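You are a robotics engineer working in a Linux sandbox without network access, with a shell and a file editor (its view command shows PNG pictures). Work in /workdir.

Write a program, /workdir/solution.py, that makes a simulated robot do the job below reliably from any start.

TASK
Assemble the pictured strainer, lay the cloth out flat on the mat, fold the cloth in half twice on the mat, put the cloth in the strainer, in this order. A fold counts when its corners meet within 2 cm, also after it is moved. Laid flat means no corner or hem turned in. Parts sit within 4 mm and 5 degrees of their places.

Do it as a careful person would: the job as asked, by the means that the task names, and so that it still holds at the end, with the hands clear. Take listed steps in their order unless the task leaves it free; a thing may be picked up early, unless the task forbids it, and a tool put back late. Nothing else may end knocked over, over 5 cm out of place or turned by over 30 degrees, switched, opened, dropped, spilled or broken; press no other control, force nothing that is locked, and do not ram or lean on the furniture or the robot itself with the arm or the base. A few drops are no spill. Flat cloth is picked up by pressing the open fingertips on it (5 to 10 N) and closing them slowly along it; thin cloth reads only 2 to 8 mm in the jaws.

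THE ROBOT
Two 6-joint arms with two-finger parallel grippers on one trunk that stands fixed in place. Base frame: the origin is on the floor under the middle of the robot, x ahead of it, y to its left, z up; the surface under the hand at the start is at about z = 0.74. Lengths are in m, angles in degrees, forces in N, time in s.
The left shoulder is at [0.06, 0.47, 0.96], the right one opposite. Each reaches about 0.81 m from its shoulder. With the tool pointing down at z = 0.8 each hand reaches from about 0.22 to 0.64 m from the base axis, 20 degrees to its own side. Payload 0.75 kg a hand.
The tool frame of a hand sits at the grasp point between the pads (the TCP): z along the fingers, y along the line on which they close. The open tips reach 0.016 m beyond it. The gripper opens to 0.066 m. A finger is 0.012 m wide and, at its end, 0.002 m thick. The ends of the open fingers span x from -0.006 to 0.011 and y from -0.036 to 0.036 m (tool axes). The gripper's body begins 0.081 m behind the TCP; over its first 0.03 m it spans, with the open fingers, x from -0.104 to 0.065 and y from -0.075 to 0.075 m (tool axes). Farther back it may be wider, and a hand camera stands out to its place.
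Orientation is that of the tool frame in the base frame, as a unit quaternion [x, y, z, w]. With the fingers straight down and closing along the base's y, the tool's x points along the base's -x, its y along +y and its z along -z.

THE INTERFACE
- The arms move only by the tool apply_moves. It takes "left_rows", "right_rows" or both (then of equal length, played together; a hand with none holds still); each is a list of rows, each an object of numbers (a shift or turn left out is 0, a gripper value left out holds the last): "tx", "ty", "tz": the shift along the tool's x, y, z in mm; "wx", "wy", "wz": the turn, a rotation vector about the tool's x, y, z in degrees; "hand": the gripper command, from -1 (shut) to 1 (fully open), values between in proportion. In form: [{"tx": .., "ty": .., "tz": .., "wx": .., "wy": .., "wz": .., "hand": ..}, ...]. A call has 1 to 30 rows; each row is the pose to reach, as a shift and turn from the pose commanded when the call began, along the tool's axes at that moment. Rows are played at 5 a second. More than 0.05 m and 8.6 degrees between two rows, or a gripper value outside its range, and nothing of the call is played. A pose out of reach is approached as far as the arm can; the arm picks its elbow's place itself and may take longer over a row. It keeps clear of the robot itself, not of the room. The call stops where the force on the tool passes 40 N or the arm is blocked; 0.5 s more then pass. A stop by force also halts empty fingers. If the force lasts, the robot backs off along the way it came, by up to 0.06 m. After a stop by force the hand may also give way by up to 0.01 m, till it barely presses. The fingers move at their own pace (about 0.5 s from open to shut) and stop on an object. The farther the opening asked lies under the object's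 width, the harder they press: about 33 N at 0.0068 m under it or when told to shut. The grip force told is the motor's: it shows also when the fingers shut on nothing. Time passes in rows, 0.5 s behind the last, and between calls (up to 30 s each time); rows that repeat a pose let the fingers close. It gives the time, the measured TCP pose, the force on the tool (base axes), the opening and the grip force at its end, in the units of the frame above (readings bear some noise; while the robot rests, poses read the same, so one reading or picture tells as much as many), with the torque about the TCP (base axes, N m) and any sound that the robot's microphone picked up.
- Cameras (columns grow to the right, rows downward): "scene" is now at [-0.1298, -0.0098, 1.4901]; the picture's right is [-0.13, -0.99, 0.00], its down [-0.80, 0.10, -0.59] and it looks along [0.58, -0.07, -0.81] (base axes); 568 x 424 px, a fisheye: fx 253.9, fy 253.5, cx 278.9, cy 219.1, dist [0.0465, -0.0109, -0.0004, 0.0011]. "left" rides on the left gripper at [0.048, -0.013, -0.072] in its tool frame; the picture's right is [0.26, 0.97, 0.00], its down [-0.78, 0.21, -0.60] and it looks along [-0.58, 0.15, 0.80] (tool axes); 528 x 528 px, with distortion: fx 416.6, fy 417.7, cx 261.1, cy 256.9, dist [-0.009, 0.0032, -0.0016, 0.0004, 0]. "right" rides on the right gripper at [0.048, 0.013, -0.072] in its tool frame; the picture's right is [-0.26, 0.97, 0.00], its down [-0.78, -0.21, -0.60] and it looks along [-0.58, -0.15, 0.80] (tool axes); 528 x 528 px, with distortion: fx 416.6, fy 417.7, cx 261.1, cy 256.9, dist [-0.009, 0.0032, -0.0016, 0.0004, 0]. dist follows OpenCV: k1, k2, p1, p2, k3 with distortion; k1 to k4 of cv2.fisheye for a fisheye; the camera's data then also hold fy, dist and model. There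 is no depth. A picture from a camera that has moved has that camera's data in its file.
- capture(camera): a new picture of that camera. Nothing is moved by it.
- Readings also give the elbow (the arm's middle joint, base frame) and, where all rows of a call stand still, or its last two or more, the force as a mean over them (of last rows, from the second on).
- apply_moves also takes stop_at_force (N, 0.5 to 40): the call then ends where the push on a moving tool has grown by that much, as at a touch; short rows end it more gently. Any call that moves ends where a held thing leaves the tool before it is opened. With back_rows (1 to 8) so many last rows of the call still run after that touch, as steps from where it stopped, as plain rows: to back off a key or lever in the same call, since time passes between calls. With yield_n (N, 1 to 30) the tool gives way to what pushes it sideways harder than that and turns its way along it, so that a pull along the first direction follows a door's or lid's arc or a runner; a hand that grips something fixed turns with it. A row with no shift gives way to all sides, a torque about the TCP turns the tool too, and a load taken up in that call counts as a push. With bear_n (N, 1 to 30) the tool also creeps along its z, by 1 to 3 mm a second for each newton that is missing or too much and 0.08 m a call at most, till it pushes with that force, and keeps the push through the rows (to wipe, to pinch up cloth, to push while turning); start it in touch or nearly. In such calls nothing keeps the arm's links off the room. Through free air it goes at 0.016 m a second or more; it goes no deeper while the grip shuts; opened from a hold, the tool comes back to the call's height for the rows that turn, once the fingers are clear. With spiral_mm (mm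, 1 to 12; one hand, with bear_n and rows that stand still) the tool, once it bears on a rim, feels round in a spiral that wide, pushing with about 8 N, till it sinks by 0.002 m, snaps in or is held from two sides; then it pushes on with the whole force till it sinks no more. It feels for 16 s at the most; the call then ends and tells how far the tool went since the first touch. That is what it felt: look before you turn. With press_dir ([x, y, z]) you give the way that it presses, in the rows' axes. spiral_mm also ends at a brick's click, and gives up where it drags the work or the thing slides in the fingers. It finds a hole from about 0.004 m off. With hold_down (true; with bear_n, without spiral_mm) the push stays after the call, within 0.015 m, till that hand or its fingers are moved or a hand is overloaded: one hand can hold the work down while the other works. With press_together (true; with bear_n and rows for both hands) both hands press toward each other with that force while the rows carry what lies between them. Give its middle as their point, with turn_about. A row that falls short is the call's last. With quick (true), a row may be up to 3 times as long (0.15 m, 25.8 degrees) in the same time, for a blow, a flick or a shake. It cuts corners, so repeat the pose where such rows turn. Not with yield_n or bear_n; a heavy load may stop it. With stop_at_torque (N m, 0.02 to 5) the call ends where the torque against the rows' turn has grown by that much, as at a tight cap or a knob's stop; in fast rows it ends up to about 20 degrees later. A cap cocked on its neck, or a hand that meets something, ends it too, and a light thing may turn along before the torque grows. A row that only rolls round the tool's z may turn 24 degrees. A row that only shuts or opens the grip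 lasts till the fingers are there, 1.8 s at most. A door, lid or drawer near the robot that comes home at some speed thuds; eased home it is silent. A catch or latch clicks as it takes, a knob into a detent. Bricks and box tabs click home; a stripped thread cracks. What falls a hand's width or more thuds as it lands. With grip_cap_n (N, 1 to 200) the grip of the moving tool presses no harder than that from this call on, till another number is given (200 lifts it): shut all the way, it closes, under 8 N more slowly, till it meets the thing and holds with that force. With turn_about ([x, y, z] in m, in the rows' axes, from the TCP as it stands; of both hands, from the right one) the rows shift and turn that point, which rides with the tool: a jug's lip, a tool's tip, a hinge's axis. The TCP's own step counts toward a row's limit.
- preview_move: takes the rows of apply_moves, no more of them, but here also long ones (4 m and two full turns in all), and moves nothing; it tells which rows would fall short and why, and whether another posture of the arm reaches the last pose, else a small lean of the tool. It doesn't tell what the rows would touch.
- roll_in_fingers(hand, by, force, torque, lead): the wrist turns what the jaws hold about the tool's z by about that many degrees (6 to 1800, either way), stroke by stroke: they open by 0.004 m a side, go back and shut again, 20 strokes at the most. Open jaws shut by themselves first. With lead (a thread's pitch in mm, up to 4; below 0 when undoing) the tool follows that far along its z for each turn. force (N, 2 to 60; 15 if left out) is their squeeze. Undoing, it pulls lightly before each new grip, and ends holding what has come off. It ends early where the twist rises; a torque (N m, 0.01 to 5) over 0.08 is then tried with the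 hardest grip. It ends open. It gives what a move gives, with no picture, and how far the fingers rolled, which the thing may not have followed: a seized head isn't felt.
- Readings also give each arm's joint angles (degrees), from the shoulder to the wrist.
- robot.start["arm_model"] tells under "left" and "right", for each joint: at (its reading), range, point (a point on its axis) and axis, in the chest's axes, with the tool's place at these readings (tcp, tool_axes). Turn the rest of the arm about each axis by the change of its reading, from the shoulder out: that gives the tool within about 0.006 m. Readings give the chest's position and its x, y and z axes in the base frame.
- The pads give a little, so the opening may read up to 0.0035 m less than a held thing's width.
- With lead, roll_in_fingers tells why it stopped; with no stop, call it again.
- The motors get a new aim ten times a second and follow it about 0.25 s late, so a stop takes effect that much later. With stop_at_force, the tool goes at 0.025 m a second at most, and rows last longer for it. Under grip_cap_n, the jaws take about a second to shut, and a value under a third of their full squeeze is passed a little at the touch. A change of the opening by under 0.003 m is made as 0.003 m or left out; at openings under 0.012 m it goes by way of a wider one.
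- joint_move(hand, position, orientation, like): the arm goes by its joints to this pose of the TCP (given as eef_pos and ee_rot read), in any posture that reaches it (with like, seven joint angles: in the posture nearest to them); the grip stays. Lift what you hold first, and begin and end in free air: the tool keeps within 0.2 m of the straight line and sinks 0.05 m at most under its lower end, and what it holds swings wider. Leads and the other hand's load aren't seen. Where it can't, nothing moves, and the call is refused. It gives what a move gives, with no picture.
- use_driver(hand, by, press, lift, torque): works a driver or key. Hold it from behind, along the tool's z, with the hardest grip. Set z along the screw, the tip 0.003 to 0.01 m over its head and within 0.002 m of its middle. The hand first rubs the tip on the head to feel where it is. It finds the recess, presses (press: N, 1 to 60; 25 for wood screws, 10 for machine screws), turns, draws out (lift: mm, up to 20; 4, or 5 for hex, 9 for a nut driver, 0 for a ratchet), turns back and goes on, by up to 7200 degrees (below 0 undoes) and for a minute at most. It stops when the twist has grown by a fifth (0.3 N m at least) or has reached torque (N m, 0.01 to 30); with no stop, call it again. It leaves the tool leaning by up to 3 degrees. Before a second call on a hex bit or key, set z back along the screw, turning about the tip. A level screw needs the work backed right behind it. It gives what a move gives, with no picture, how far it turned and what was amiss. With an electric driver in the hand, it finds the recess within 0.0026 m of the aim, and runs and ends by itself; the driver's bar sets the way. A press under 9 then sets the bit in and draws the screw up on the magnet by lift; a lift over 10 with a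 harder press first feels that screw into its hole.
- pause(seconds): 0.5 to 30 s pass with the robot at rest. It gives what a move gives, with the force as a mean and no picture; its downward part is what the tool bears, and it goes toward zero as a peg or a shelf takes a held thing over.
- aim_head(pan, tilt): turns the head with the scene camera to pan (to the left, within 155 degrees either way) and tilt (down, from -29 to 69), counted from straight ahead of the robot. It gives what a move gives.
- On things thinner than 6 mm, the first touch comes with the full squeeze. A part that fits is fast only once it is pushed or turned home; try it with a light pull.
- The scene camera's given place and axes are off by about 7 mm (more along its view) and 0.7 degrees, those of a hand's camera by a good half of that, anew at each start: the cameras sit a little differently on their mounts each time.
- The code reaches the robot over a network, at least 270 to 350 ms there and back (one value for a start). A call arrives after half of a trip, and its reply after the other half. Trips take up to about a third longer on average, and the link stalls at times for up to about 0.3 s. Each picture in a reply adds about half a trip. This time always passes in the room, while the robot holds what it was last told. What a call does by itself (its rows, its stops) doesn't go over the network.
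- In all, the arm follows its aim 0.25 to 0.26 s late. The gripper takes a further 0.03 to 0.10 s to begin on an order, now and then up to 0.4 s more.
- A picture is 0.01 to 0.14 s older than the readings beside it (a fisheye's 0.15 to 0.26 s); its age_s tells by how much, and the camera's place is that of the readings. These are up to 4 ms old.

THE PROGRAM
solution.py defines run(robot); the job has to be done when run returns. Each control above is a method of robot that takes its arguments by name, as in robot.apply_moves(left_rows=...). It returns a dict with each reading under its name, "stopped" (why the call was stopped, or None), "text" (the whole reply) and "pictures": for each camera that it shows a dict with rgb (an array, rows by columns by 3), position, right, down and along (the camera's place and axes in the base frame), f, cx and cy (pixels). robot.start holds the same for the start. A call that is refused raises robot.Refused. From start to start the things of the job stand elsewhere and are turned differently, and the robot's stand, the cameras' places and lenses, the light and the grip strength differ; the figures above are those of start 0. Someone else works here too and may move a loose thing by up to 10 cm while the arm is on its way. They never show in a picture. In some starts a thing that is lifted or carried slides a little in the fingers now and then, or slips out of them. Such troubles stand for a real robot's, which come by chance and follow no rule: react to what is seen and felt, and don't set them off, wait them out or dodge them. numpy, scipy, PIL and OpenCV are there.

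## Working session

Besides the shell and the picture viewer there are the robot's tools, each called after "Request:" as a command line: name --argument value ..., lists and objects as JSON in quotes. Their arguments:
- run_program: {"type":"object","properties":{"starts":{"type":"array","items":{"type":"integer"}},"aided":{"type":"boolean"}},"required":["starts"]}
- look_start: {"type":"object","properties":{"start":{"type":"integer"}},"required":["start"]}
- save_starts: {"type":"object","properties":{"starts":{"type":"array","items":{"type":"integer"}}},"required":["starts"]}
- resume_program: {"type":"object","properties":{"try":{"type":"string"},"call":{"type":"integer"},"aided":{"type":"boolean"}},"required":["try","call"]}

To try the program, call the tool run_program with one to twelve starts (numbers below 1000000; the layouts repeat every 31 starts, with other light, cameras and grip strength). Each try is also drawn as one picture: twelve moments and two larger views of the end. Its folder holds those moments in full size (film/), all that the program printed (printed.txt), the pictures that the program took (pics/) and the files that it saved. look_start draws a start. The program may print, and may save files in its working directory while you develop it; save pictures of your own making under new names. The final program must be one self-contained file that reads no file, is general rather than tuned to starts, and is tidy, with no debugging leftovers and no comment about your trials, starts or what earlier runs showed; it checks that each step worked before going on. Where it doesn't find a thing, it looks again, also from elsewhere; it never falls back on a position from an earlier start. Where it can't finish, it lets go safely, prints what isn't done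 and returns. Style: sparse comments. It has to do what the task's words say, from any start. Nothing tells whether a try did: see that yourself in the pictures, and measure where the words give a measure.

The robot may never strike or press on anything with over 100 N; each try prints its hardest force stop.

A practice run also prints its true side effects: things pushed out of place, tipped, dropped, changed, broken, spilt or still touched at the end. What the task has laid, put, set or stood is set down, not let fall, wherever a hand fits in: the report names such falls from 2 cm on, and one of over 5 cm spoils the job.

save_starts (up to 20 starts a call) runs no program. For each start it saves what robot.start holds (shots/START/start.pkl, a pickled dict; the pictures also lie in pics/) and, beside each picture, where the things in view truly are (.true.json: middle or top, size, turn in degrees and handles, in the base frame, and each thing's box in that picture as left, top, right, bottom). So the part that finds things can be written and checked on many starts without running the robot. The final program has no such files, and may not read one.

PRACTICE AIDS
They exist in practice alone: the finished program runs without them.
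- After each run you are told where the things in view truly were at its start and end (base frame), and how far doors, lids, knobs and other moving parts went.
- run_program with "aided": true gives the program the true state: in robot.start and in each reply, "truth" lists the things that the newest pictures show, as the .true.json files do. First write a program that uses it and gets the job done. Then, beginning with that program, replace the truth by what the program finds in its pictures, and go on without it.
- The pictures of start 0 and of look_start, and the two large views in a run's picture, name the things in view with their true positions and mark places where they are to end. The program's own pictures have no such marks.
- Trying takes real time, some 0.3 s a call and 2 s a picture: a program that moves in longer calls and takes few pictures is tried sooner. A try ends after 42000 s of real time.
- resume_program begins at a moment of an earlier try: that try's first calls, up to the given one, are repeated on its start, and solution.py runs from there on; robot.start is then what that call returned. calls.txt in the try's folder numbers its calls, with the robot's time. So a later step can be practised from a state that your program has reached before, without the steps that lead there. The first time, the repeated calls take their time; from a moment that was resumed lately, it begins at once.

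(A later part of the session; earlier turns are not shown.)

```bash
cd /workdir; cat src/30_calibration.py src/40_parts.py
```

```text
# ---------------------------------------------------------------- calibration on the mat

ON_TABLE = [0.02, 0.02, 1e-5, 1e-5, 1e-5, 0.1]
MAT = Shape([[(-175, -175, -4), (175, 175, 0)]], woodiness, lambda p: np.abs(p[:, :2]).min(1) < 155, spacing=10)
MAT_OFF_SIEVE = Shape(MAT.boxes * 1000, woodiness, lambda p: (np.abs(p[:, :2]).min(1) < 155) & (p[:, 1] < 140), spacing=10)
MAT_HALF = 0.175
MAT_COLOUR = np.exp([0.24, 0.0, -0.44])
# Point looked at (from the mat's middle, y toward the arm), yaw from the arm's bearing, lean, sideways lean, distance.
CALIBRATION_VIEWS = [(-0.02, 0.03, 0, 5, 0, 0.42), (-0.10, 0.10, -50, -15, 10, 0.30), (0.04, 0.08, 45, 0, -15, 0.30),
                     (-0.06, 0.02, 10, 25, 0, 0.24), (-0.08, 0.08, 95, -10, -20, 0.32), (0.03, 0.10, -90, -10, 22, 0.28),
                     (-0.10, 0.11, 0, -28, 0, 0.24), (0.00, 0.02, -35, 12, 25, 0.34)]


def find_mat(rig):
    for tilt in (45, 52, 38):
        rig.take(rig.robot.aim_head(pan=0, tilt=tilt))
        view = rig.look()
        plan = Plan([0.5, 0, MAT_TOP], 0.4, 0.7, 0.003)
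        wood, _ = plan.map(view, woodiness(view))
        mask = largest(cv2.morphologyEx((wood > 0.5).astype(np.uint8), cv2.MORPH_OPEN, disc(13)))
        if mask.any():
            centre, size, angle = plan.box(mask)
            if np.abs(size - 2 * MAT_HALF).max() < 0.06:
                return pose(centre, spin(wrap(angle, 90))), view
    raise Failed('the mat was not found')


def white_balance(views, mat):
    plan = Plan(mat[:3, 3], 0.13, 0.13, 0.01)
    colours = np.concatenate([rgb[seen] for rgb, seen in (plan.map(view, view.raw) for view in views)])
    colours = colours[(colours.max(1) < 245) & (colours.min(1) > 40)]
    if len(colours) < 50:
        return np.ones(3)
    return np.clip(MAT_COLOUR / np.median(colours / colours[:, 1:2], 0), 0.85, 1.15)


def cork_matches(views, mat, span):
    """Pairs of rays, from two views each, that meet the same spot of the mat's grain."""
    plan, half = Plan(mat[:3, 3], 0.19, 0.19, 0.0008), 20
    grain, clear, detail = [], [], []
    for view in views:
        grey, wood, seen = plan.map(view, view.raw[..., 1:].mean(2), woodiness(view))
        detail.append((view.eye[2] - MAT_TOP) / norm(plan.points - view.eye) ** 2)
        good = seen & (blur(wood, 2) > 0.3) & (detail[-1] > 1.2)
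        grain.append((blur(grey, 1.2) - blur(grey, 5)) * good)
        clear.append(cv2.erode(good.astype(np.uint8), np.ones((2 * half + 7,) * 2)))
    spots = [[] for _ in views]
    pairs = []
    for i, j in itertools.product(range(62, plan.shape[0] - 61, 35), repeat=2):
        seen = [k for k in range(len(views)) if clear[k][i, j]]
        if len(seen) < 2:
            continue
        first = max(seen, key=lambda k: detail[k][i, j])
        patch = grain[first][i - half:i + half + 1, j - half:j + half + 1]
        spots[first].append((i, j))
        for k in set(seen) - {first}:
            wide = half + span
            score = cv2.matchTemplate(grain[k][i - wide:i + wide + 1, j - wide:j + wide + 1], patch, cv2.TM_CCOEFF_NORMED)
            a, b = np.unravel_index(np.argmax(score), score.shape)
            if score[a, b] > 0.45 and 0 < min(a, b) and max(a, b) < 2 * span:
                fine = [(s[0] - s[2]) / (2 * (s[0] - 2 * s[1] + s[2]) - 1e-9) for s in (score[a - 1:a + 2, b], score[a, b - 1:b + 2])]
                spots[k].append((i + a - span + fine[0], j + b - span + fine[1]))
                pairs.append([(first, len(spots[first]) - 1), (k, len(spots[k]) - 1)])
    rays = [view.own_rays(view.project(plan.place(s))) if s else np.zeros((0, 3)) for view, s in zip(views, spots)]
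    offsets = np.cumsum([0] + [len(s) for s in spots])
    return rays, np.array([[offsets[k] + n for k, n in pair] for pair in pairs], int).reshape(-1, 2)


def calibrate(rig):
    """Find the errors of both arms and all cameras from pictures of the mat. Returns the mat's pose."""
    rig.park()
    mat, scene = find_mat(rig)
    rig.scene_balance = white_balance([scene], mat)
    views = []
    for arm in rig.arms:
        own = []
        for dx, dy, yaw, lean, sideways, distance in CALIBRATION_VIEWS:
            for inward in np.arange(0, 0.2, 0.02):
                target = mat[:3, 3] + [dx, dy * arm.side, 0]
                target -= toward(arm.bearing(target)) * inward
                look = arm.bearing(target) + yaw * arm.side
                R = turn(toward(look) * np.radians(-sideways * arm.side)) @ tool_down(look, lean)
                T = arm.viewpoint(target, R, distance)
                if arm.reach(T, margin=6) is not None:
                    rig.travel({arm: T})
                    own.append(rig.look(arm))
                    break
        rig.park(arm)
        brightest = np.sort([blur(view.raw.max(2), 1) for view in own], 0)[-2]
        arm.fingers = cv2.dilate(cv2.morphologyEx((brightest < 105).astype(np.uint8), cv2.MORPH_OPEN, disc(4)), disc(4)) > 0
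        arm.balance = white_balance(own, mat)
        for view in own:
            view.hidden = arm.fingers
            view.develop(arm.balance)
        views += own
    scene.develop(rig.scene_balance)

    def use(x):
        for arm, errors in zip(rig.arms, (x[:18], x[18:36])):
            arm.set_errors(errors * ERROR_SPREAD)
        for view in views:
            view.T = view.arm.tool(view.q) @ view.arm.mount
        rig.scene_error = x[36:42] * np.r_[[0.006] * 3, [0.01] * 3]
        scene.T = nudged(scene.given, rig.scene_error)
        return nudged(mat, np.r_[x[42:44] * 0.03, 0, 0, 0, x[44] * 0.05])

    def residuals(x):
        S = use(x)
        r = [misfit(view, S, edges) / 2 for view, edges in zip(views + [scene], outlines)]
        if len(pairs):
            spots = np.concatenate([view.land(own, MAT_TOP) for view, own in zip(views, rays)])
            r.append((spots[pairs[:, 0]] - spots[pairs[:, 1]])[:, :2].ravel() / 0.0008)
        return np.concatenate(r)

    x = np.zeros(45)
    x = x + DBG.get('x0', 0)  # DBG
    for coarse in (MAT_OFF_SIEVE, MAT, MAT_OFF_SIEVE, MAT):
        pairs = []
        for reach, span, scale in ((0.06, 0, 15), (0.04, 0, 6), (0.025, 0, 3), (0.012, 0, 2),
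                                   (0.006, 24, 2), (0.004, 16, 1), (0.003, 6, 0.4)):
            S = use(x)
            outlines = [(MAT if span else coarse).edges(view, S, reach, innermost=True) for view in views + [scene]]
            if span:
                rays, pairs = cork_matches(views, S, span)
            x = least_squares(residuals, x, scale, 3)
            dbg('calib', reach, len(pairs), np.median(np.abs(residuals(x))), np.percentile(np.abs(residuals(x)), 90))  # DBG
        if np.percentile(np.abs(residuals(x)), 90) < 1.2:
            break
    if np.median(np.abs(residuals(x))) > 0.6:
        raise Failed('the arms could not be calibrated on the mat')
    dbg('errors', x, use(x)[:3, 3])  # DBG
    return use(x)



# ---------------------------------------------------------------- the parts of the strainer

def mirrored(*boxes):
    """The boxes and their mirror images in y."""
    return list(boxes) + [[(a[0], -b[1], a[2]), (b[0], -a[1], b[2])] for a, b in boxes]


def frame(outer, inner, low, high):
    return mirrored([(-outer, inner, low), (outer, outer, high)]) + [
        [(inner, -outer, low), (outer, outer, high)], [(-outer, -outer, low), (-inner, outer, high)]]


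def off_notches(p):
    return (np.abs(p[:, :2]).min(1) < 100) & ((np.abs(p[:, 0]) > 100) | (np.abs(wrap(p[:, 0], 75)) > 13))


def lit_blue(view):
    return blueness(view) + view.light


def lit_wood(view):
    return 0.5 * woodiness(view) + view.light


# Each part's origin is in the middle of its underside. Rails and notches run along y.
DISH = Shape(frame(120, 113, 0, 50), blueness)
DISH_RIM = Shape([[(-120, -120, 47.5), (120, 120, 48)], [(-118, -118, 48), (118, 118, 50)]], lit_blue, off_notches)
RAIL = Shape([[(-8, -136, 8), (8, 136, 24)]] + mirrored([(-8, 122, 0), (8, 136, 8)], [(-8, 110, 24), (8, 136, 34)]), woodiness)
SIEVE = Shape(frame(108, 101, 0, 36), woodiness, lambda p: (np.abs(p[:, :2]).max(1) > 107) & ((p[:, 2] > 1) | off_notches(p)))
SIEVE_RIM = Shape(frame(108, 101, 35.5, 36), lit_wood, lambda p: (p[:, 2] > 35.9) & (np.abs(p[:, :2]).max(1) < 102))
RAIL_SEATS = [pose([x, 0, 0.034]) for x in (-0.075, 0, 0.075)]
SIEVE_SEAT = pose([0, 0, 0.051])
MESH_HEIGHT = 0.011
ASKEW = np.r_[0.01, 0.01, 0.01, np.radians([8, 8, 4])]


def dish_in(views, centre, half_x, half_y):
    plan = Plan(at(centre, TABLE + 0.04), half_x, half_y, 0.004)
    image = cv2.morphologyEx(hull(plan, views, blueness), cv2.MORPH_CLOSE, disc(5))
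    bands = [(1, 0, 116, 0, 116), (-0.4, 128, 148, 0, 116), (-0.4, 0, 116, 128, 148)]
    return best_pose(plan, *search(plan, image, bands, range(-42, 45, 3)))


def find_dish(rig, rails):
    """The dish's pose, and a picture from above it. The rails are those seated on it."""
    for tilt in (45, 52):
        rig.take(rig.robot.aim_head(pan=0, tilt=tilt))
        T, score = dish_in([rig.look()], [0.48, -0.2], 0.26, 0.5)
        if score > 0.3:
            views = rig.look_at(rig.right, at(T[:3, 3], 0.79), 0, -18, 0.37, -0.2)
            guesses = [shifted(T, [dx, 0, 0]) for dx in ((0, -0.03, 0.03, -0.06, 0.06) if rails else (0,))]
            T, agree = max((fit([DISH_RIM], views, S, ON_TABLE, (0.02, 0.01, 0.004, 0.002), [(RAIL, S @ seat) for seat in rails])
                            for S in guesses), key=lambda found: found[1])
            dbg('dish', score, agree, T[:3, 3], heading(T[:, 0]), truth('stoneware dish'))  # DBG
            if agree > 0.4:
                return T, views
            rig.park(rig.right)
    raise Failed('the dish was not found')


def rail_guesses(views, plan, alike, allowed, least):
    """Poses at which a long wooden bar shows at the plan's height, with their scores, the likeliest first."""
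    image = hull(plan, views, woodiness, alike)
    dbg_image(f'rails{plan.z:.3f}', np.uint8(image * 255))  # DBG
    bands = [(1, 0, 5, 0, 132), (-0.5, 14, 20, 0, 132), (-0.2, 0, 6, 142, 156)]
    score, angle = search(plan, image, bands, np.arange(-90, 90, 1.5))
    score[~allowed | (plan.points[..., 0] < 0.25)] = 0
    while score.max() > least:
        T, value = best_pose(plan, score, angle, plan.z - 0.018)
        score[np.all(np.abs(apply(inverse(T), plan.points)[..., :2]) < [0.014, 0.2], -1)] = 0
        yield T, value


def square_distance(T, points):
    return np.abs(apply(inverse(T), points)[..., :2]).max(-1)


def rails_on_table(views, dish, mat, count, others):
    plan = Plan([0.58, dish[1, 3], TABLE + 0.018], 0.42, 0.42, 0.002)
    rails = []
    guesses = rail_guesses(views, plan, [(MAT, mat)], square_distance(dish, plan.points) > 0.125, 0.45)
    for T, score in itertools.islice(guesses, count + 3):
        T, agree = fit([RAIL], views, T, ON_TABLE, (0.008, 0.004, 0.002), others + [(RAIL, S) for S in rails])
        dbg('rail', score, agree, T[:3, 3], heading(T[:, 0]))  # DBG
        if agree > 0.3 and square_distance(dish, apply(T, RAIL.points)).min() > 0.112:
            rails.append(T)
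        if len(rails) == count:
            break
    return rails


def rail_on_dish(views, dish, mat, others):
    """A rail that has fallen on the dish, or None."""
    best = 0.85, None
    for height in (0.046, 0.058, 0.034, 0.022):
        plan = Plan(dish[:3, 3] + UP * (height + 0.018), 0.3, 0.3, 0.002)
        guesses = rail_guesses(views, plan, [(MAT, mat)] + others[1:], square_distance(dish, plan.points) < 0.19, 0.25)
        for T, score in itertools.islice(guesses, 2):
            T, agree = fit([RAIL], views, T, ASKEW, (0.016, 0.012, 0.008, 0.004, 0.002), others)
            dbg('fallen', height, score, agree, T[:3, 3], heading(T[:, 0]), T[:3, 2])  # DBG
            best = max(best, (score + agree, T), key=lambda found: found[0])
    return best[1]


def find_sieve(views, centre, z, half=0.3):
    """The sieve's pose, up to a quarter turn, where it stands at height z."""
    plan = Plan(at(centre, z + 0.036), half, half, 0.002)
    light, wood, seen = plan.map(views[0], views[0].light, woodiness(views[0]))
    ridge = ramp(light - cv2.morphologyEx(light, cv2.MORPH_ERODE, disc(4)), 0.1, 0.5) * wood * seen
    bands = [(0.5, 101, 108, 0, 104), (0.5, 0, 104, 101, 108), (-0.5, 0, 85, 0, 85)]
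    T, score = best_pose(plan, *search(plan, ridge, bands, np.arange(-45, 45, 1.5)), z)
    T, agree = fit([SIEVE_RIM], views, T, ON_TABLE, (0.006, 0.003, 0.002))
    dbg_image('sieve', np.uint8(ridge * 255))  # DBG
    dbg('sieve', score, agree, T[:3, 3], heading(T[:, 0]), truth('strainer'))  # DBG
    return T if score > 0.3 and agree > 0.5 else None


def notch_contrast(views, sieve):
    """How much darker or less wooden the notches' places are than the wall beside them, on the walls at +y and -y."""
    values = [0.0]
    for view, side in itertools.product(views, (1, -1)):
        if side * apply(inverse(sieve), view.eye)[1] < 0.16:
            continue
        for x in (-75, 0, 75):
            spots = [[[x + dx + fine, 108 * side, z] for fine in (-3, 0, 3) for z in (2.5, 4, 5.5)] for dx in (0, -17, 17)]
            pixels = view.project(apply(sieve, np.array(spots) / 1000))
            if view.sample(~view.hidden, pixels).min() > 0.99:
                notch, before, after = view.sample(view.light + 2 * view.red, pixels).mean(1)
                values.append(min(before, after) - notch)
    return np.median(values[1:] or values)
```

```bash
cd /workdir; cat src/60_cloth_vision.py src/70_cloth.py
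```

```text
# ---------------------------------------------------------------- seeing the cloth

SIDE = 0.27
TABLE_EDGE = 0.236
STRIPE = 0.035
Corner = collections.namedtuple('Corner', 'place inward angle doubt index')


def stripes(view):
    return ramp(view.red, 0.2, 0.5) * ramp(view.blue, -0.36, -0.26) * ~view.dark


def linen(view):
    """How much each pixel looks like the cloth. Paper is told from it by being a little bluer."""
    pale = ramp(view.blue, -0.34, -0.25) * ramp(view.red, -0.07, -0.01) * ramp(view.blue, 0.03, -0.02) * ~view.dark
    plain = (pale > 0.9) & (view.red < 0.1)
    striped = plain & (blur(stripes(view), 3) > 0.02)
    if striped.sum() < 30:
        return pale
    paper = plain & (blur((view.blue - np.median(view.blue[striped]) - 0.036) * plain, 2.5) > 0)
    paper = cv2.morphologyEx(np.uint8(paper), cv2.MORPH_OPEN, disc(2))
    count, labels, stats, _ = cv2.connectedComponentsWithStats(paper)
    sheets = np.isin(labels, np.flatnonzero(stats[:, cv2.CC_STAT_AREA] > 500)) & (paper > 0)
    return pale * (1 - cv2.dilate(np.uint8(sheets), disc(3)))


def bright(view):
    """Which pixels are about as bright as the cloth: that tells it from the grey floor."""
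    light, near = view.light + view.red, blur(stripes(view) * linen(view), 3) > 0.1
    return light > np.percentile(light[near], 60) - 0.5 if near.any() else ~view.dark


def cloth_places(view):
    """Where the scene camera shows bright, faintly striped patches on the table, the likeliest first."""
    plan = Plan([0.51, 0, TABLE + 0.015], 0.28, 0.67, 0.003)
    pale, red, light, seen = plan.map(view, linen(view), view.red, view.light)
    patch = cv2.morphologyEx(np.uint8((pale > 0.5) & (light > np.median(light[seen]) + 0.1)), cv2.MORPH_OPEN, disc(3))
    count, labels, _, middles = cv2.connectedComponentsWithStats(patch)
    lines = ramp(red - cv2.morphologyEx(red, cv2.MORPH_OPEN, disc(3)), 0.03, 0.1) * cv2.erode(patch, disc(2))
    weights = np.bincount(labels.ravel(), lines.ravel(), count)
    return [plan.place(middles[i, ::-1]) for i in np.argsort(-weights)[:2] if weights[i] > 3]


def line_through(points):
    """A point on the line that fits the points, and its direction."""
    line = cv2.fitLine(np.float32(points[:, :2] * 1000), cv2.DIST_HUBER, 2, 0.01, 0.001).ravel().astype(float)
    return at(line[2:] / 1000, points[0, 2]), at(line[:2], 0)


def crossing(a, b):
    return a[0] + a[1] * np.linalg.lstsq(np.c_[a[1], -b[1]], b[0] - a[0], rcond=None)[0][0]


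class Sight:
    """The cloth's footprint as the views show it."""

    def __init__(self, views, centre, half=0.3, step=0.001):
        self.views = views
        for view in views:
            hands = cv2.morphologyEx(np.uint8(view.dark), cv2.MORPH_OPEN, disc(6))
            view.hidden = view.hidden | (cv2.dilate(hands, disc(8)) > 0)
        self.plan = plan = Plan(centre + UP * 0.001, half, half, step)
        likeness = hull(plan, views, linen) * np.maximum(hull(plan, views, bright), plan.points[..., 0] > TABLE_EDGE + 0.008)
        mask = (blur(likeness, 1) > 0.5).astype(np.uint8)
        mask = cv2.morphologyEx(cv2.morphologyEx(mask, cv2.MORPH_OPEN, disc(0.002 / step)), cv2.MORPH_CLOSE, disc(0.003 / step))
        self.maps = [plan.map(view, stripes(view), view.light) for view in views]
        self.red, seen = np.max([(red * seen, seen) for red, _, seen in self.maps], 0)
        count, labels = cv2.connectedComponents(mask)
        weights = np.bincount(labels.ravel(), self.red.ravel() * mask.ravel(), count)
        mask = np.uint8((labels == np.argmax(weights)) & (mask > 0))
        contours = cv2.findContours(mask, cv2.RETR_EXTERNAL, cv2.CHAIN_APPROX_NONE)[0]
        self.mask = cv2.drawContours(mask, contours, -1, 1, -1) > 0
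        self.outline = plan.place(contours[0][:, 0, ::-1]) if contours else np.zeros((0, 3))
        self.points = plan.points[self.mask]
        self.area = self.mask.sum() * (step / SIDE) ** 2
        self.found = self.area > 0.06 and weights.max() * step ** 2 > 5e-5
        self.middle = (self.points.min(0) + self.points.max(0)) / 2 if self.found else centre
        self.seen = cv2.erode(np.uint8(seen), disc(3), borderValue=0)
        self.whole = self.found and plan.read(self.seen, self.outline).mean() > 0.995
        dbg_sight(self)  # DBG

    def inward(self, p, radius=0.03):
        near = self.points[norm(self.points[:, :2] - p[:2]) < radius]
        return unit(at(near.mean(0) - p, 0))

    def gap(self, p):
        return norm(self.outline[:, :2] - p[:2]).min()

    def walk(self, start, steps):
        return self.outline[(start + np.asarray(steps)) % len(self.outline)]

    def shading(self, p):
        """How unevenly the cloth round p is lit: little where it lies flat."""
        near = (norm(self.plan.points[..., :2] - p[:2]) < 0.022) & (cv2.erode(np.uint8(self.mask), disc(1)) > 0)
        samples = [light[near & seen & (red < 0.05)] for red, light, seen in self.maps]
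        return np.mean([sample.std() for sample in samples if len(sample) > 40] or [0.1])

    def unlike_corner(self, place, inward):
        """How poorly the stripes near place match those of the cloth's corners, which have one beside either hem."""
        along = np.arange(0.006, 0.034, 0.002)[:, None]
        misfits = []
        for u, v in itertools.permutations([spin(45) @ inward, spin(-45) @ inward]):
            stripe = max(self.plan.read(self.red, place + u * along + v * (gap + slope * (along - 0.006))).mean()
                         - abs(gap - STRIPE) / 0.04 - 0.7 * abs(slope)
                         for gap in STRIPE + np.linspace(-0.01, 0.01, 11) for slope in np.linspace(-0.3, 0.3, 7))
            margin = self.plan.read(self.red, place + u * along + v * np.arange(0.003, 0.022, 0.002)[:, None, None]).mean()
            misfits.append(1.8 * (1 - max(stripe, 0)) + 15 * min(margin, 0.1))
        return min(misfits)

    def corners(self):
        """The convex corners of the outline, those most like a corner of flat cloth first."""
        out, reach = self.outline, 22
        back, ahead = unit(np.roll(out, reach, 0) - out), unit(np.roll(out, -reach, 0) - out)
        sharpness = np.where(self.plan.read(self.mask, out + unit(back + ahead) * 0.006) > 0.5, (back * ahead).sum(1), -1)
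        found = []
        for i in np.flatnonzero((sharpness >= maximum_filter1d(sharpness, 2 * reach, mode='wrap')) & (sharpness > -0.7)):
            legs = [self.walk(i, way * np.arange(6, 34)) for way in (1, -1)]
            lines = [line_through(leg) for leg in legs]
            ways = [way * np.sign(way @ (leg[-1] - leg[0])) for (_, way), leg in zip(lines, legs)]
            angle, place = np.degrees(np.arccos(np.clip(ways[0] @ ways[1], -1, 1))), crossing(*lines)
            blunt, inward = min(self.gap(place), 0.015), unit(ways[0] + ways[1])
            place = place if blunt < 0.005 else out[i]
            doubt = (max(angle - 90, 0) / 29 + blunt / 0.03 + min(self.shading(out[i]), 0.1) / 0.042 + self.unlike_corner(place, inward)
                     + 3 * (self.plan.read(self.seen, place[None])[0] < 0.5))
            found.append(Corner(place, inward, angle, doubt, i))
        return sorted(found, key=lambda corner: corner.doubt)

    def legs(self, corner):
        """The points up to which the outline runs straight from the corner, both ways."""
        for way in (1, -1):
            walk = self.walk(corner.index, way * np.arange(130))
            bows = [np.abs(np.cross(walk[:n] - corner.place, unit(walk[n] - corner.place))[:, 2]).max() for n in range(20, 130)]
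            yield walk[19 + np.argmax(np.r_[bows, 1] > 0.005)]

    def off_hem(self, a, b):
        """How far the outline between two corners is from being a straight edge as long as the cloth's side."""
        count = wrap(b.index - a.index, len(self.outline))
        edge = self.walk(a.index, np.arange(abs(count) + 1, dtype=int) * int(np.sign(count)))
        bow = np.abs(np.cross(edge - a.place, unit(b.place - a.place))[:, 2]).max()
        return abs(norm(b.place - a.place) - SIDE) + bow

    def pairs(self):
        """Pairs of corners that may be neighbouring corners of the cloth, with their doubts, the likeliest first."""
        found = [(a.doubt + b.doubt + min(self.off_hem(a, b) / 0.02, 2), a, b) for a, b in itertools.combinations(self.corners, 2)
                 if 0.14 < norm(a.place - b.place) < SIDE + 0.025]
        return sorted(found, key=lambda pair: pair[0])

    def quad(self):
        """The crossings of four straight lines along the outline: near left, near right, far right and far left."""
        box = np.array([at(p, self.plan.z) for p in cv2.boxPoints(cv2.minAreaRect(np.float32(self.outline[:, :2])))])
        for band in (0.03, 0.012, 0.008):
            lines = []
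            for a, b in zip(box, np.roll(box, -1, 0)):
                along, across = ((self.outline - a) @ np.c_[unit(b - a), np.cross(unit(b - a), UP)]).T
                near = self.outline[(np.abs(across) < band) & (np.abs(along - norm(b - a) / 2) < 0.42 * norm(b - a))]
                lines.append(line_through(np.r_[near, [a, b]]))
            box = np.array([crossing(lines[i - 1], lines[i]) for i in range(4)])
        slant = wrap(heading(box[0] + box[1] - box[2] - box[3]), 90)
        return np.array(sorted(box, key=lambda p: (heading(p - box.mean(0)) - slant - 90) % 360))

    def rectangle(self):
        """The quad's corners as the outline has them, its side lengths, and how far the outline strays from it."""
        quad = self.quad()
        ends = list(zip(quad, np.roll(quad, -1, 0)))
        marks = np.concatenate([np.linspace(a, b, 60) for a, b in ends])
        distances = norm(marks[:, None, :2] - self.outline[None, :, :2])
        stray = max(distances.min(0).max(), distances.min(1).max())
        places = [corner.place for corner in self.corners]
        corners = np.array([min(places + [p], key=lambda q: norm(q - p) or 0.012) for p in quad])
        return corners, np.array([norm(b - a) for a, b in ends]), stray


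# ---------------------------------------------------------------- handling the cloth

PRESS = 6.0
EMPTY = 0.0007
FIRM = 0.0014
LEANS = np.array([np.zeros(3)] + [toward(way) * size for size in range(4, 62, 4) for way in range(0, 360, 30)])
# The open fingertips close along a heading and meet at the spot, while the hand slides that way by so much.
# Slack is how far the heading may be changed; another try is made so much farther along it.
# With edge, it is the lower corner of a leaning fingertip that comes to the spot.
Pinch = collections.namedtuple('Pinch', 'spot closing opening slide scoop slack creep press edge gap lean', defaults=(0, 0, 0, 0, PRESS, 0, 0, 0))


def upright(T):
    """A tool's lean, as a rotation vector in degrees, and its orientation without it."""
    lean = unit(np.cross(T[:3, 2], UP)) * np.degrees(np.arccos(min(1, -T[2, 2])))
    return lean, turn(-np.radians(lean)) @ T[:3, :3]


def pairings(options):
    """Choices of one (cost, poses...) for each arm in which the arms keep apart: their costs and first poses, cheapest first."""
    for choice in sorted(itertools.product(*options.values()), key=lambda c: sum(option[0] for option in c)):
        poses = {arm: option[1] for arm, option in zip(options, choice)}
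        if len(choice) == 1 or (all(hand_gap(A, B) > 0.011 for A, B in zip(choice[0][1:], choice[1][1:]))
                                and arm_gap({arm: arm.reach(T, margin=-3) for arm, T in poses.items()}) > 0.008):
            yield sum(option[0] for option in choice), poses


def together(options):
    return next(pairings(options), (np.inf, None))


class Handling:
    """Looking at, pinching, carrying and releasing cloth with one hand or both."""

    def __init__(self, rig, mat, sieve):
        self.rig, self.mat, self.sieve = rig, mat, sieve
        self.middle = mat[:3, 3]
        self.edge = self.middle[0] - MAT_HALF - 0.042
        self.tilt = dict.fromkeys(rig.arms, 0)
        dish = sieve @ inverse(SIEVE_SEAT)
        self.obstacles = [(DISH, dish), (SIEVE, sieve)] + [(RAIL, dish @ seat) for seat in RAIL_SEATS]

    def ground(self, p):
        if square_distance(self.sieve, p) < 0.101:
            return self.sieve[2, 3] + MESH_HEIGHT
        return MAT_TOP if square_distance(self.mat, p) < MAT_HALF else TABLE

    def crowding(self, T):
        """A cost for a hand close to the strainer, the table or what stands behind the mat; infinite if too close."""
        body = apply(T, HAND.points)
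        low = body[body[:, 2] < 0.85]
        room = body[body[:, 0] > 0.22, 2].min(initial=1) - MAT_TOP + 0.005
        if len(low):
            room = min([room] + [shape.distance(S, low) for shape, S in self.obstacles])
        behind = body[body[:, 1] < self.middle[1] + 0.3] - self.middle
        beyond = (behind[:, 0] - MAT_HALF - 0.15 * behind[:, 2]).max(initial=0)
        return np.inf if room < 0.003 else 100 * (max(0, 0.012 - room) + beyond)

    # ------------------------------------------------------------ looking

    def viewpoints(self, arm, centre, radius, shares=(1, 0.6, 0.2)):
        """Costs and poses from which the hand camera sees a circle on the table, steeply and whole."""
        marks = centre + np.array([toward(way) * radius * size for way in range(0, 360, 30) for size in (0.6, 1)])
        found = []
        for share, lean, row in itertools.product(shares, range(-18, 31, 6), (-0.2, -0.1, 0)):
            T = arm.viewpoint(centre, tool_down(arm.bearing(centre) * share + 70 * min(share, 0), lean), 0.12 + 1.7 * radius, row)
            if T[2, 3] > SAFE_HEIGHT + 0.05 and arm.reach(T, margin=4) is not None:
                own = apply(inverse(T @ arm.mount), marks)
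                seen = View.sample(~arm.fingers, own[:, :2] / own[:, 2:] * arm.lens[0] + arm.lens[1])
                found.append((lean / 20 + 10 * (1 - seen.mean()) + self.crowding(T), T))
        return sorted(found, key=lambda option: option[0])[:20]

    def look(self, centre, radius=0.19):
        """Two pictures of the cloth's place: one from each free hand, or both from the hand that gets there."""
        centre = at(centre, self.ground(centre))
        options = {arm: self.viewpoints(arm, centre, radius) for arm in self.rig.arms if arm not in self.rig.holding}
        options = {arm: found for arm, found in options.items() if found}
        if len(options) == 2 and abs(centre[1]) < 0.2 and together(options)[1]:
            self.rig.go(together(options)[1])
            return Sight([self.rig.look(arm) for arm in options], centre)
        views = []
        for arm in sorted(options, key=lambda arm: options[arm][0][0] - arm.side * centre[1] * 10)[:1]:
            for found in (options[arm], [] if self.rig.holding else self.viewpoints(arm, centre, radius, (-arm.side, arm.side * 0.01 - 0.8))):
                for _, T in found[:1]:
                    self.rig.go({arm: T})
                    views.append(self.rig.look(arm))
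        if not views:
            raise Failed('no hand camera gets to see the cloth')
        return Sight(views, centre)

    def find(self, guess=None, radius=0.19):
        """A sight of the whole cloth."""
        def places():
            if guess is not None:
                yield guess
            self.rig.park()
            yield from cloth_places(self.rig.look())
            yield from (self.middle + [dx, dy, 0] for dx, dy in ((0.08, 0.33), (0, 0), (-0.05, -0.325), (0, 0.55)))

        for place in places():
            with contextlib.suppress(Failed):
                sight = self.look(place, radius)
                if sight.found and not sight.whole:
                    sight = self.look(sight.middle, 0.22)
                if sight.found:
                    return sight
        raise Failed('the cloth was not found')

    # ------------------------------------------------------------ planning

    def grips(self, arm, pinch, flip):
        """Costs and tool poses for the pinch, with the hand camera on one side of the closing line."""
        found = []
        for swerve, lean in itertools.product(np.arange(-pinch.slack, pinch.slack + 1, 15), [pinch.lean] if pinch.lean else range(-44, 45, 4)):
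            closing = pinch.closing + swerve
            R = turn(np.cross(toward(closing), UP) * np.radians(pinch.scoop)) @ tool_down(closing + flip, lean)
            height = self.ground(pinch.spot) + 0.006 * abs(R[2, 0]) + pinch.opening / 2 * abs(R[2, 1])
            aside = R[:, 0] * np.clip(R[2, 0] / 0.2, -1, 1) * 0.005 * pinch.edge
            end = pose(at(pinch.spot + aside, height) - R[:, 2] * TIP, R)
            T = shifted(end, -toward(pinch.closing) * pinch.slide)
            if all(arm.reach(S, margin=2) is not None for S in (T, backed(T, 0.016 if pinch.lean else 0.05), end)):
                cost = abs(swerve) / 15 + abs(lean) / 20 + abs(wrap(closing + flip - arm.bearing(pinch.spot))) / 120 + self.crowding(T)
                found += [(cost, T, end)] * bool(cost < np.inf and self.crowding(end) < np.inf)
        return found

    def holds(self, arm, point, before, swing, lean):
        """Costs and poses with the fingertips at point that follow the pose before, turned by swing and leaned as wanted."""
        tilt = turn([0, -np.radians(self.tilt[arm]), 0])
        leaned, R = upright(before @ pose(np.zeros(3), tilt.T))
        roll = arm.reach(before, margin=-3)[5]
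        twists = (0, 9, -9) if abs(roll) > 2.6 else (0,)
        costs = norm(LEANS - lean) / 10 + (norm(LEANS - leaned) / 12) ** 2
        for i, twist in itertools.product(np.argsort(costs), twists):
            S = turn(np.radians(LEANS[i])) @ spin(swing + twist) @ R @ tilt
            T = pose(point - S[:, 2] * TIP, S)
            joints = arm.reach(T, margin=2)
            if joints is not None and abs(joints[5] - roll) < 2.8 and self.crowding(T) < 2:
                yield costs[i] + abs(twist) / 10, T, nudged(before, difference(T, before) / 2)

    def plan(self, poses, routes, turns=None, lean=0):
        """Cost and poses that take the fingertips through the routes, turning them about the vertical by so many degrees."""
        begin = {arm: arm.reach(T, margin=-3) for arm, T in poses.items()}
        if any(q is None for q in begin.values()):
            return np.inf, None
        total, legs = 0, []
        for i in range(len(next(iter(routes.values())))):
            for count in (1, 20, 90):
                cost, leg = together({arm: list(itertools.islice(self.holds(
                    arm, np.array(routes[arm][i], float), T, np.diff(turns[arm], prepend=0)[i] if turns else 0, lean), count))
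                    for arm, T in poses.items()})
                if leg:
                    break
            else:
                dbg('no leg', i, [routes[arm][i] for arm in routes]) if os.environ.get('LEGS') else None  # DBG
                return np.inf, None
            total, poses, legs = total + cost, leg, legs + [leg]
        try:
            self.rig.lines({arm: [leg[arm] for leg in legs] for arm in poses}, 0.03, begin)
        except Failed:
            return np.inf, None
        return total / len(legs), legs

    def choose(self, pinches, routes=None, turns=None):
        """The cost and the poses of the best way to make the pinches and then follow the routes."""
        options = {(arm, flip): self.grips(arm, pinch, flip) for arm, pinch in pinches.items() for flip in (90, -90)}
        best = np.inf, None
        for flips in itertools.product((90, -90), repeat=len(pinches)):
            for cost, poses in itertools.islice(pairings({arm: options[arm, flip] for arm, flip in zip(pinches, flips)}), 0, 12, 4):
                if cost < best[0] and self.way_up(poses):
                    cost += self.plan(poses, routes, turns)[0] if routes else 0
                    best = min(best, (cost, poses), key=lambda b: b[0])
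                    if cost < np.inf:
                        break
        return best

    # ------------------------------------------------------------ touching

    def way_up(self, poses, sweep=np.zeros(3)):
        """Routes that take the hands from these poses, after a level sweep, up to a safe height."""
        routes = {}
        for arm, T in poses.items():
            p, back = tips(T) + sweep, at(-T[:3, 2], 0) * (not self.tilt[arm])
            routes[arm] = [p, p + back * 0.02 + UP * 0.035, at(p + back * 0.06, max(SAFE_HEIGHT, p[2] + 0.06))][0 if sweep.any() else 1:]
        legs = self.plan(poses, routes)[1]
        return legs and {arm: [leg[arm] for leg in legs] for arm in poses}

    def pinch(self, pinches, poses, least=FIRM, tries=3, most=FULL_OPEN):
        """Come down on the cloth and pinch it; a hand that gets too little tries again, wider. True if every hand holds some.

        A pleat that reads thicker than most is low and blunt, and its inner layers would slip out: it is gathered once more.
        """
        rig, arms = self.rig, list(poses)
        if len(arms) + len(rig.holding) == 1:
            rig.park(rig.other(arms[0]))
        above = self.way_up(poses)
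        rig.go({arm: above[arm][-1] for arm in arms}, {arm: pinches[arm].opening for arm in arms})
        rig.follow({arm: [above[arm][0], backed(T, 0.016)] for arm, T in poses.items()}, 0.025)
        rig.holding += arms
        for left in reversed(range(tries)):
            if rig.stopped or not self.gather(pinches, poses):
                return False
            if max(arm.width for arm in arms) > most:
                wider, most = -0.012, FULL_OPEN
            else:
                wider, arms = 0.012, [arm for arm in arms if arm.width < least]
            if not arms or not left:
                break
            pinches = {arm: pinches[arm]._replace(spot=pinches[arm].spot + toward(pinches[arm].closing) * pinches[arm].creep,
                                                  opening=min(pinches[arm].opening + wider, FULL_OPEN)) for arm in arms}
            poses = {arm: shifted(poses[arm], toward(pinches[arm].closing) * pinches[arm].creep) for arm in arms}
            rig.follow({arm: [shifted(arm.tool(arm.goal), UP * 0.004)] for arm in arms}, widths=dict.fromkeys(arms, 0.02))
            rig.follow({arm: [backed(T, 0.016)] for arm, T in poses.items()}, 0.008, widths={arm: pinches[arm].opening for arm in arms})
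        return self.has_cloth()

    def smooth(self, strokes, height):
        """Stroke outward over a corner with each shut hand, at that height, press it down and draw it on by the stroke's slide."""
        rig, poses = self.rig, self.choose(strokes)[1]
        begin = poses and {arm: shifted(T, UP * height - toward(strokes[arm].closing) * 0.03) for arm, T in poses.items()}
        above = begin and self.way_up(begin)
        dbg('smooth', bool(above), [(arm.name, s.slide) for arm, s in strokes.items()])  # DBG
        if not above:
            return False
        if len(poses) == 1:
            rig.park(rig.other(*poses))
        rig.go({arm: above[arm][-1] for arm in poses}, 0.0)
        rig.follow({arm: [above[arm][0], T] for arm, T in begin.items()}, 0.02)
        rig.follow({arm: [shifted(T, UP * height)] for arm, T in poses.items()}, 0.008)
        dbg_cloth('skimmed', self); dbg([mm(tips(arm.tool()) - strokes[arm].spot) for arm in poses])  # DBG
        self.gather(strokes, poses)
        dbg_cloth('drawn', self)  # DBG
        self.withdraw(list(poses))
        dbg_cloth('smoothed', self)  # DBG
        return True

    def gather(self, pinches, poses):
        """Press the open fingertips down and close them slowly."""
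        rig, arms = self.rig, list(poses)
        rig.settle(arms, 0.002, 1, 2)
        if not rig.follow({arm: [shifted(T, -UP * 0.001)] for arm, T in poses.items()}, 0.006):
            return False
        rig.play({arm: [arm.goal] * 2 for arm in arms}, None, {arm: np.outer([0.5, 1], -pinches[arm].press * UP) for arm in arms})
        dbg('pressed', [(arm.name, mm(difference(arm.tool(), T)), last_force(arm), np.round(T[:3, 0], 1), int(norm(upright(T)[0]))) for arm, T in poses.items()])  # DBG
        shares = np.linspace(0, 1, 6)[1:]
        slides = {arm: at(toward(pinches[arm].closing) * pinches[arm].slide, -pinches[arm].opening / 2 * abs(T[2, 1])) for arm, T in poses.items()}
        routes = {arm: [shifted(T, slides[arm] * s) for s in shares] for arm, T in poses.items()}
        done = rig.play(rig.lines(routes, 0.05), {arm: pinches[arm].opening * (1 - shares) + pinches[arm].gap * shares for arm in arms},
                        {arm: toward(pinches[arm].closing) * 50 * pinches[arm].slide - pinches[arm].press * UP for arm in arms})
        dbg('pinched', [(arm.name, arm.width, mm(difference(arm.tool(), routes[arm][-1]))[:3]) for arm in arms], [round(pinches[arm].opening * 1000) for arm in arms])  # DBG
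        return done

    def has_cloth(self):
        return not self.rig.stopped and all(arm.width > EMPTY for arm in self.rig.holding)

    def held_at(self):
        return {arm: tips(arm.tool(arm.goal)) for arm in self.rig.holding}

    def carry(self, routes, turns=None, step=0.025, lean=0):
        """Take the fingertips through the routes. True if the cloth is still held at the end."""
        legs = self.plan({arm: arm.tool(arm.goal) for arm in routes}, routes, turns, lean)[1]
        if legs is None:
            raise Failed('the hands do not reach the cloth\'s place')
        self.rig.follow({arm: [leg[arm] for leg in legs] for arm in routes}, step)
        return self.has_cloth()

    def release(self, way=np.zeros(3), opening=0.03, sweep=0.0, lift=0.0):
        """Open while the hands move along way, which unrolls the pinched hem, and rise."""
        rig = self.rig
        arms, rig.holding = rig.holding, []
        shares = np.linspace(0, 1, 4)[1:]
        poses = {arm: arm.tool(arm.goal) for arm in arms}
        legs = self.plan(poses, {arm: [tips(T) + way * opening / 2 + UP * lift] for arm, T in poses.items()})[1] or [poses]
        routes = {arm: [nudged(T, difference(legs[0][arm], T) * s) for s in shares] for arm, T in poses.items()}
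        paths = rig.lines(routes, 0.05)
        rig.play(paths, {arm: np.linspace(0, opening, len(path) + 1)[1:] for arm, path in paths.items()})
        dbg_cloth('opened', self, DBG.get('pairs'))  # DBG
        self.withdraw(arms, way * sweep)

    def withdraw(self, arms, sweep=np.zeros(3)):
        poses = {arm: arm.tool(arm.goal) for arm in arms}
        straight = {arm: [shifted(T, UP * 0.1)] for arm, T in poses.items()}
        self.rig.follow(self.way_up(poses, sweep) or self.way_up(poses) or straight, 0.018)

    def put_down(self):
        """Lower whatever the hands still hold, and let go."""
        points = self.held_at()
        with contextlib.suppress(Failed):
            if max(p[2] for p in points.values()) > MAT_TOP + 0.03:
                low = {arm: np.clip(at(p, 0), self.middle + [-0.12, -0.12, 0.02], self.middle + [0.1, 0.35, 0.02]) for arm, p in points.items()}
                self.carry({arm: [at(low[arm], p[2]), low[arm]] for arm, p in points.items()})
        self.release()
```

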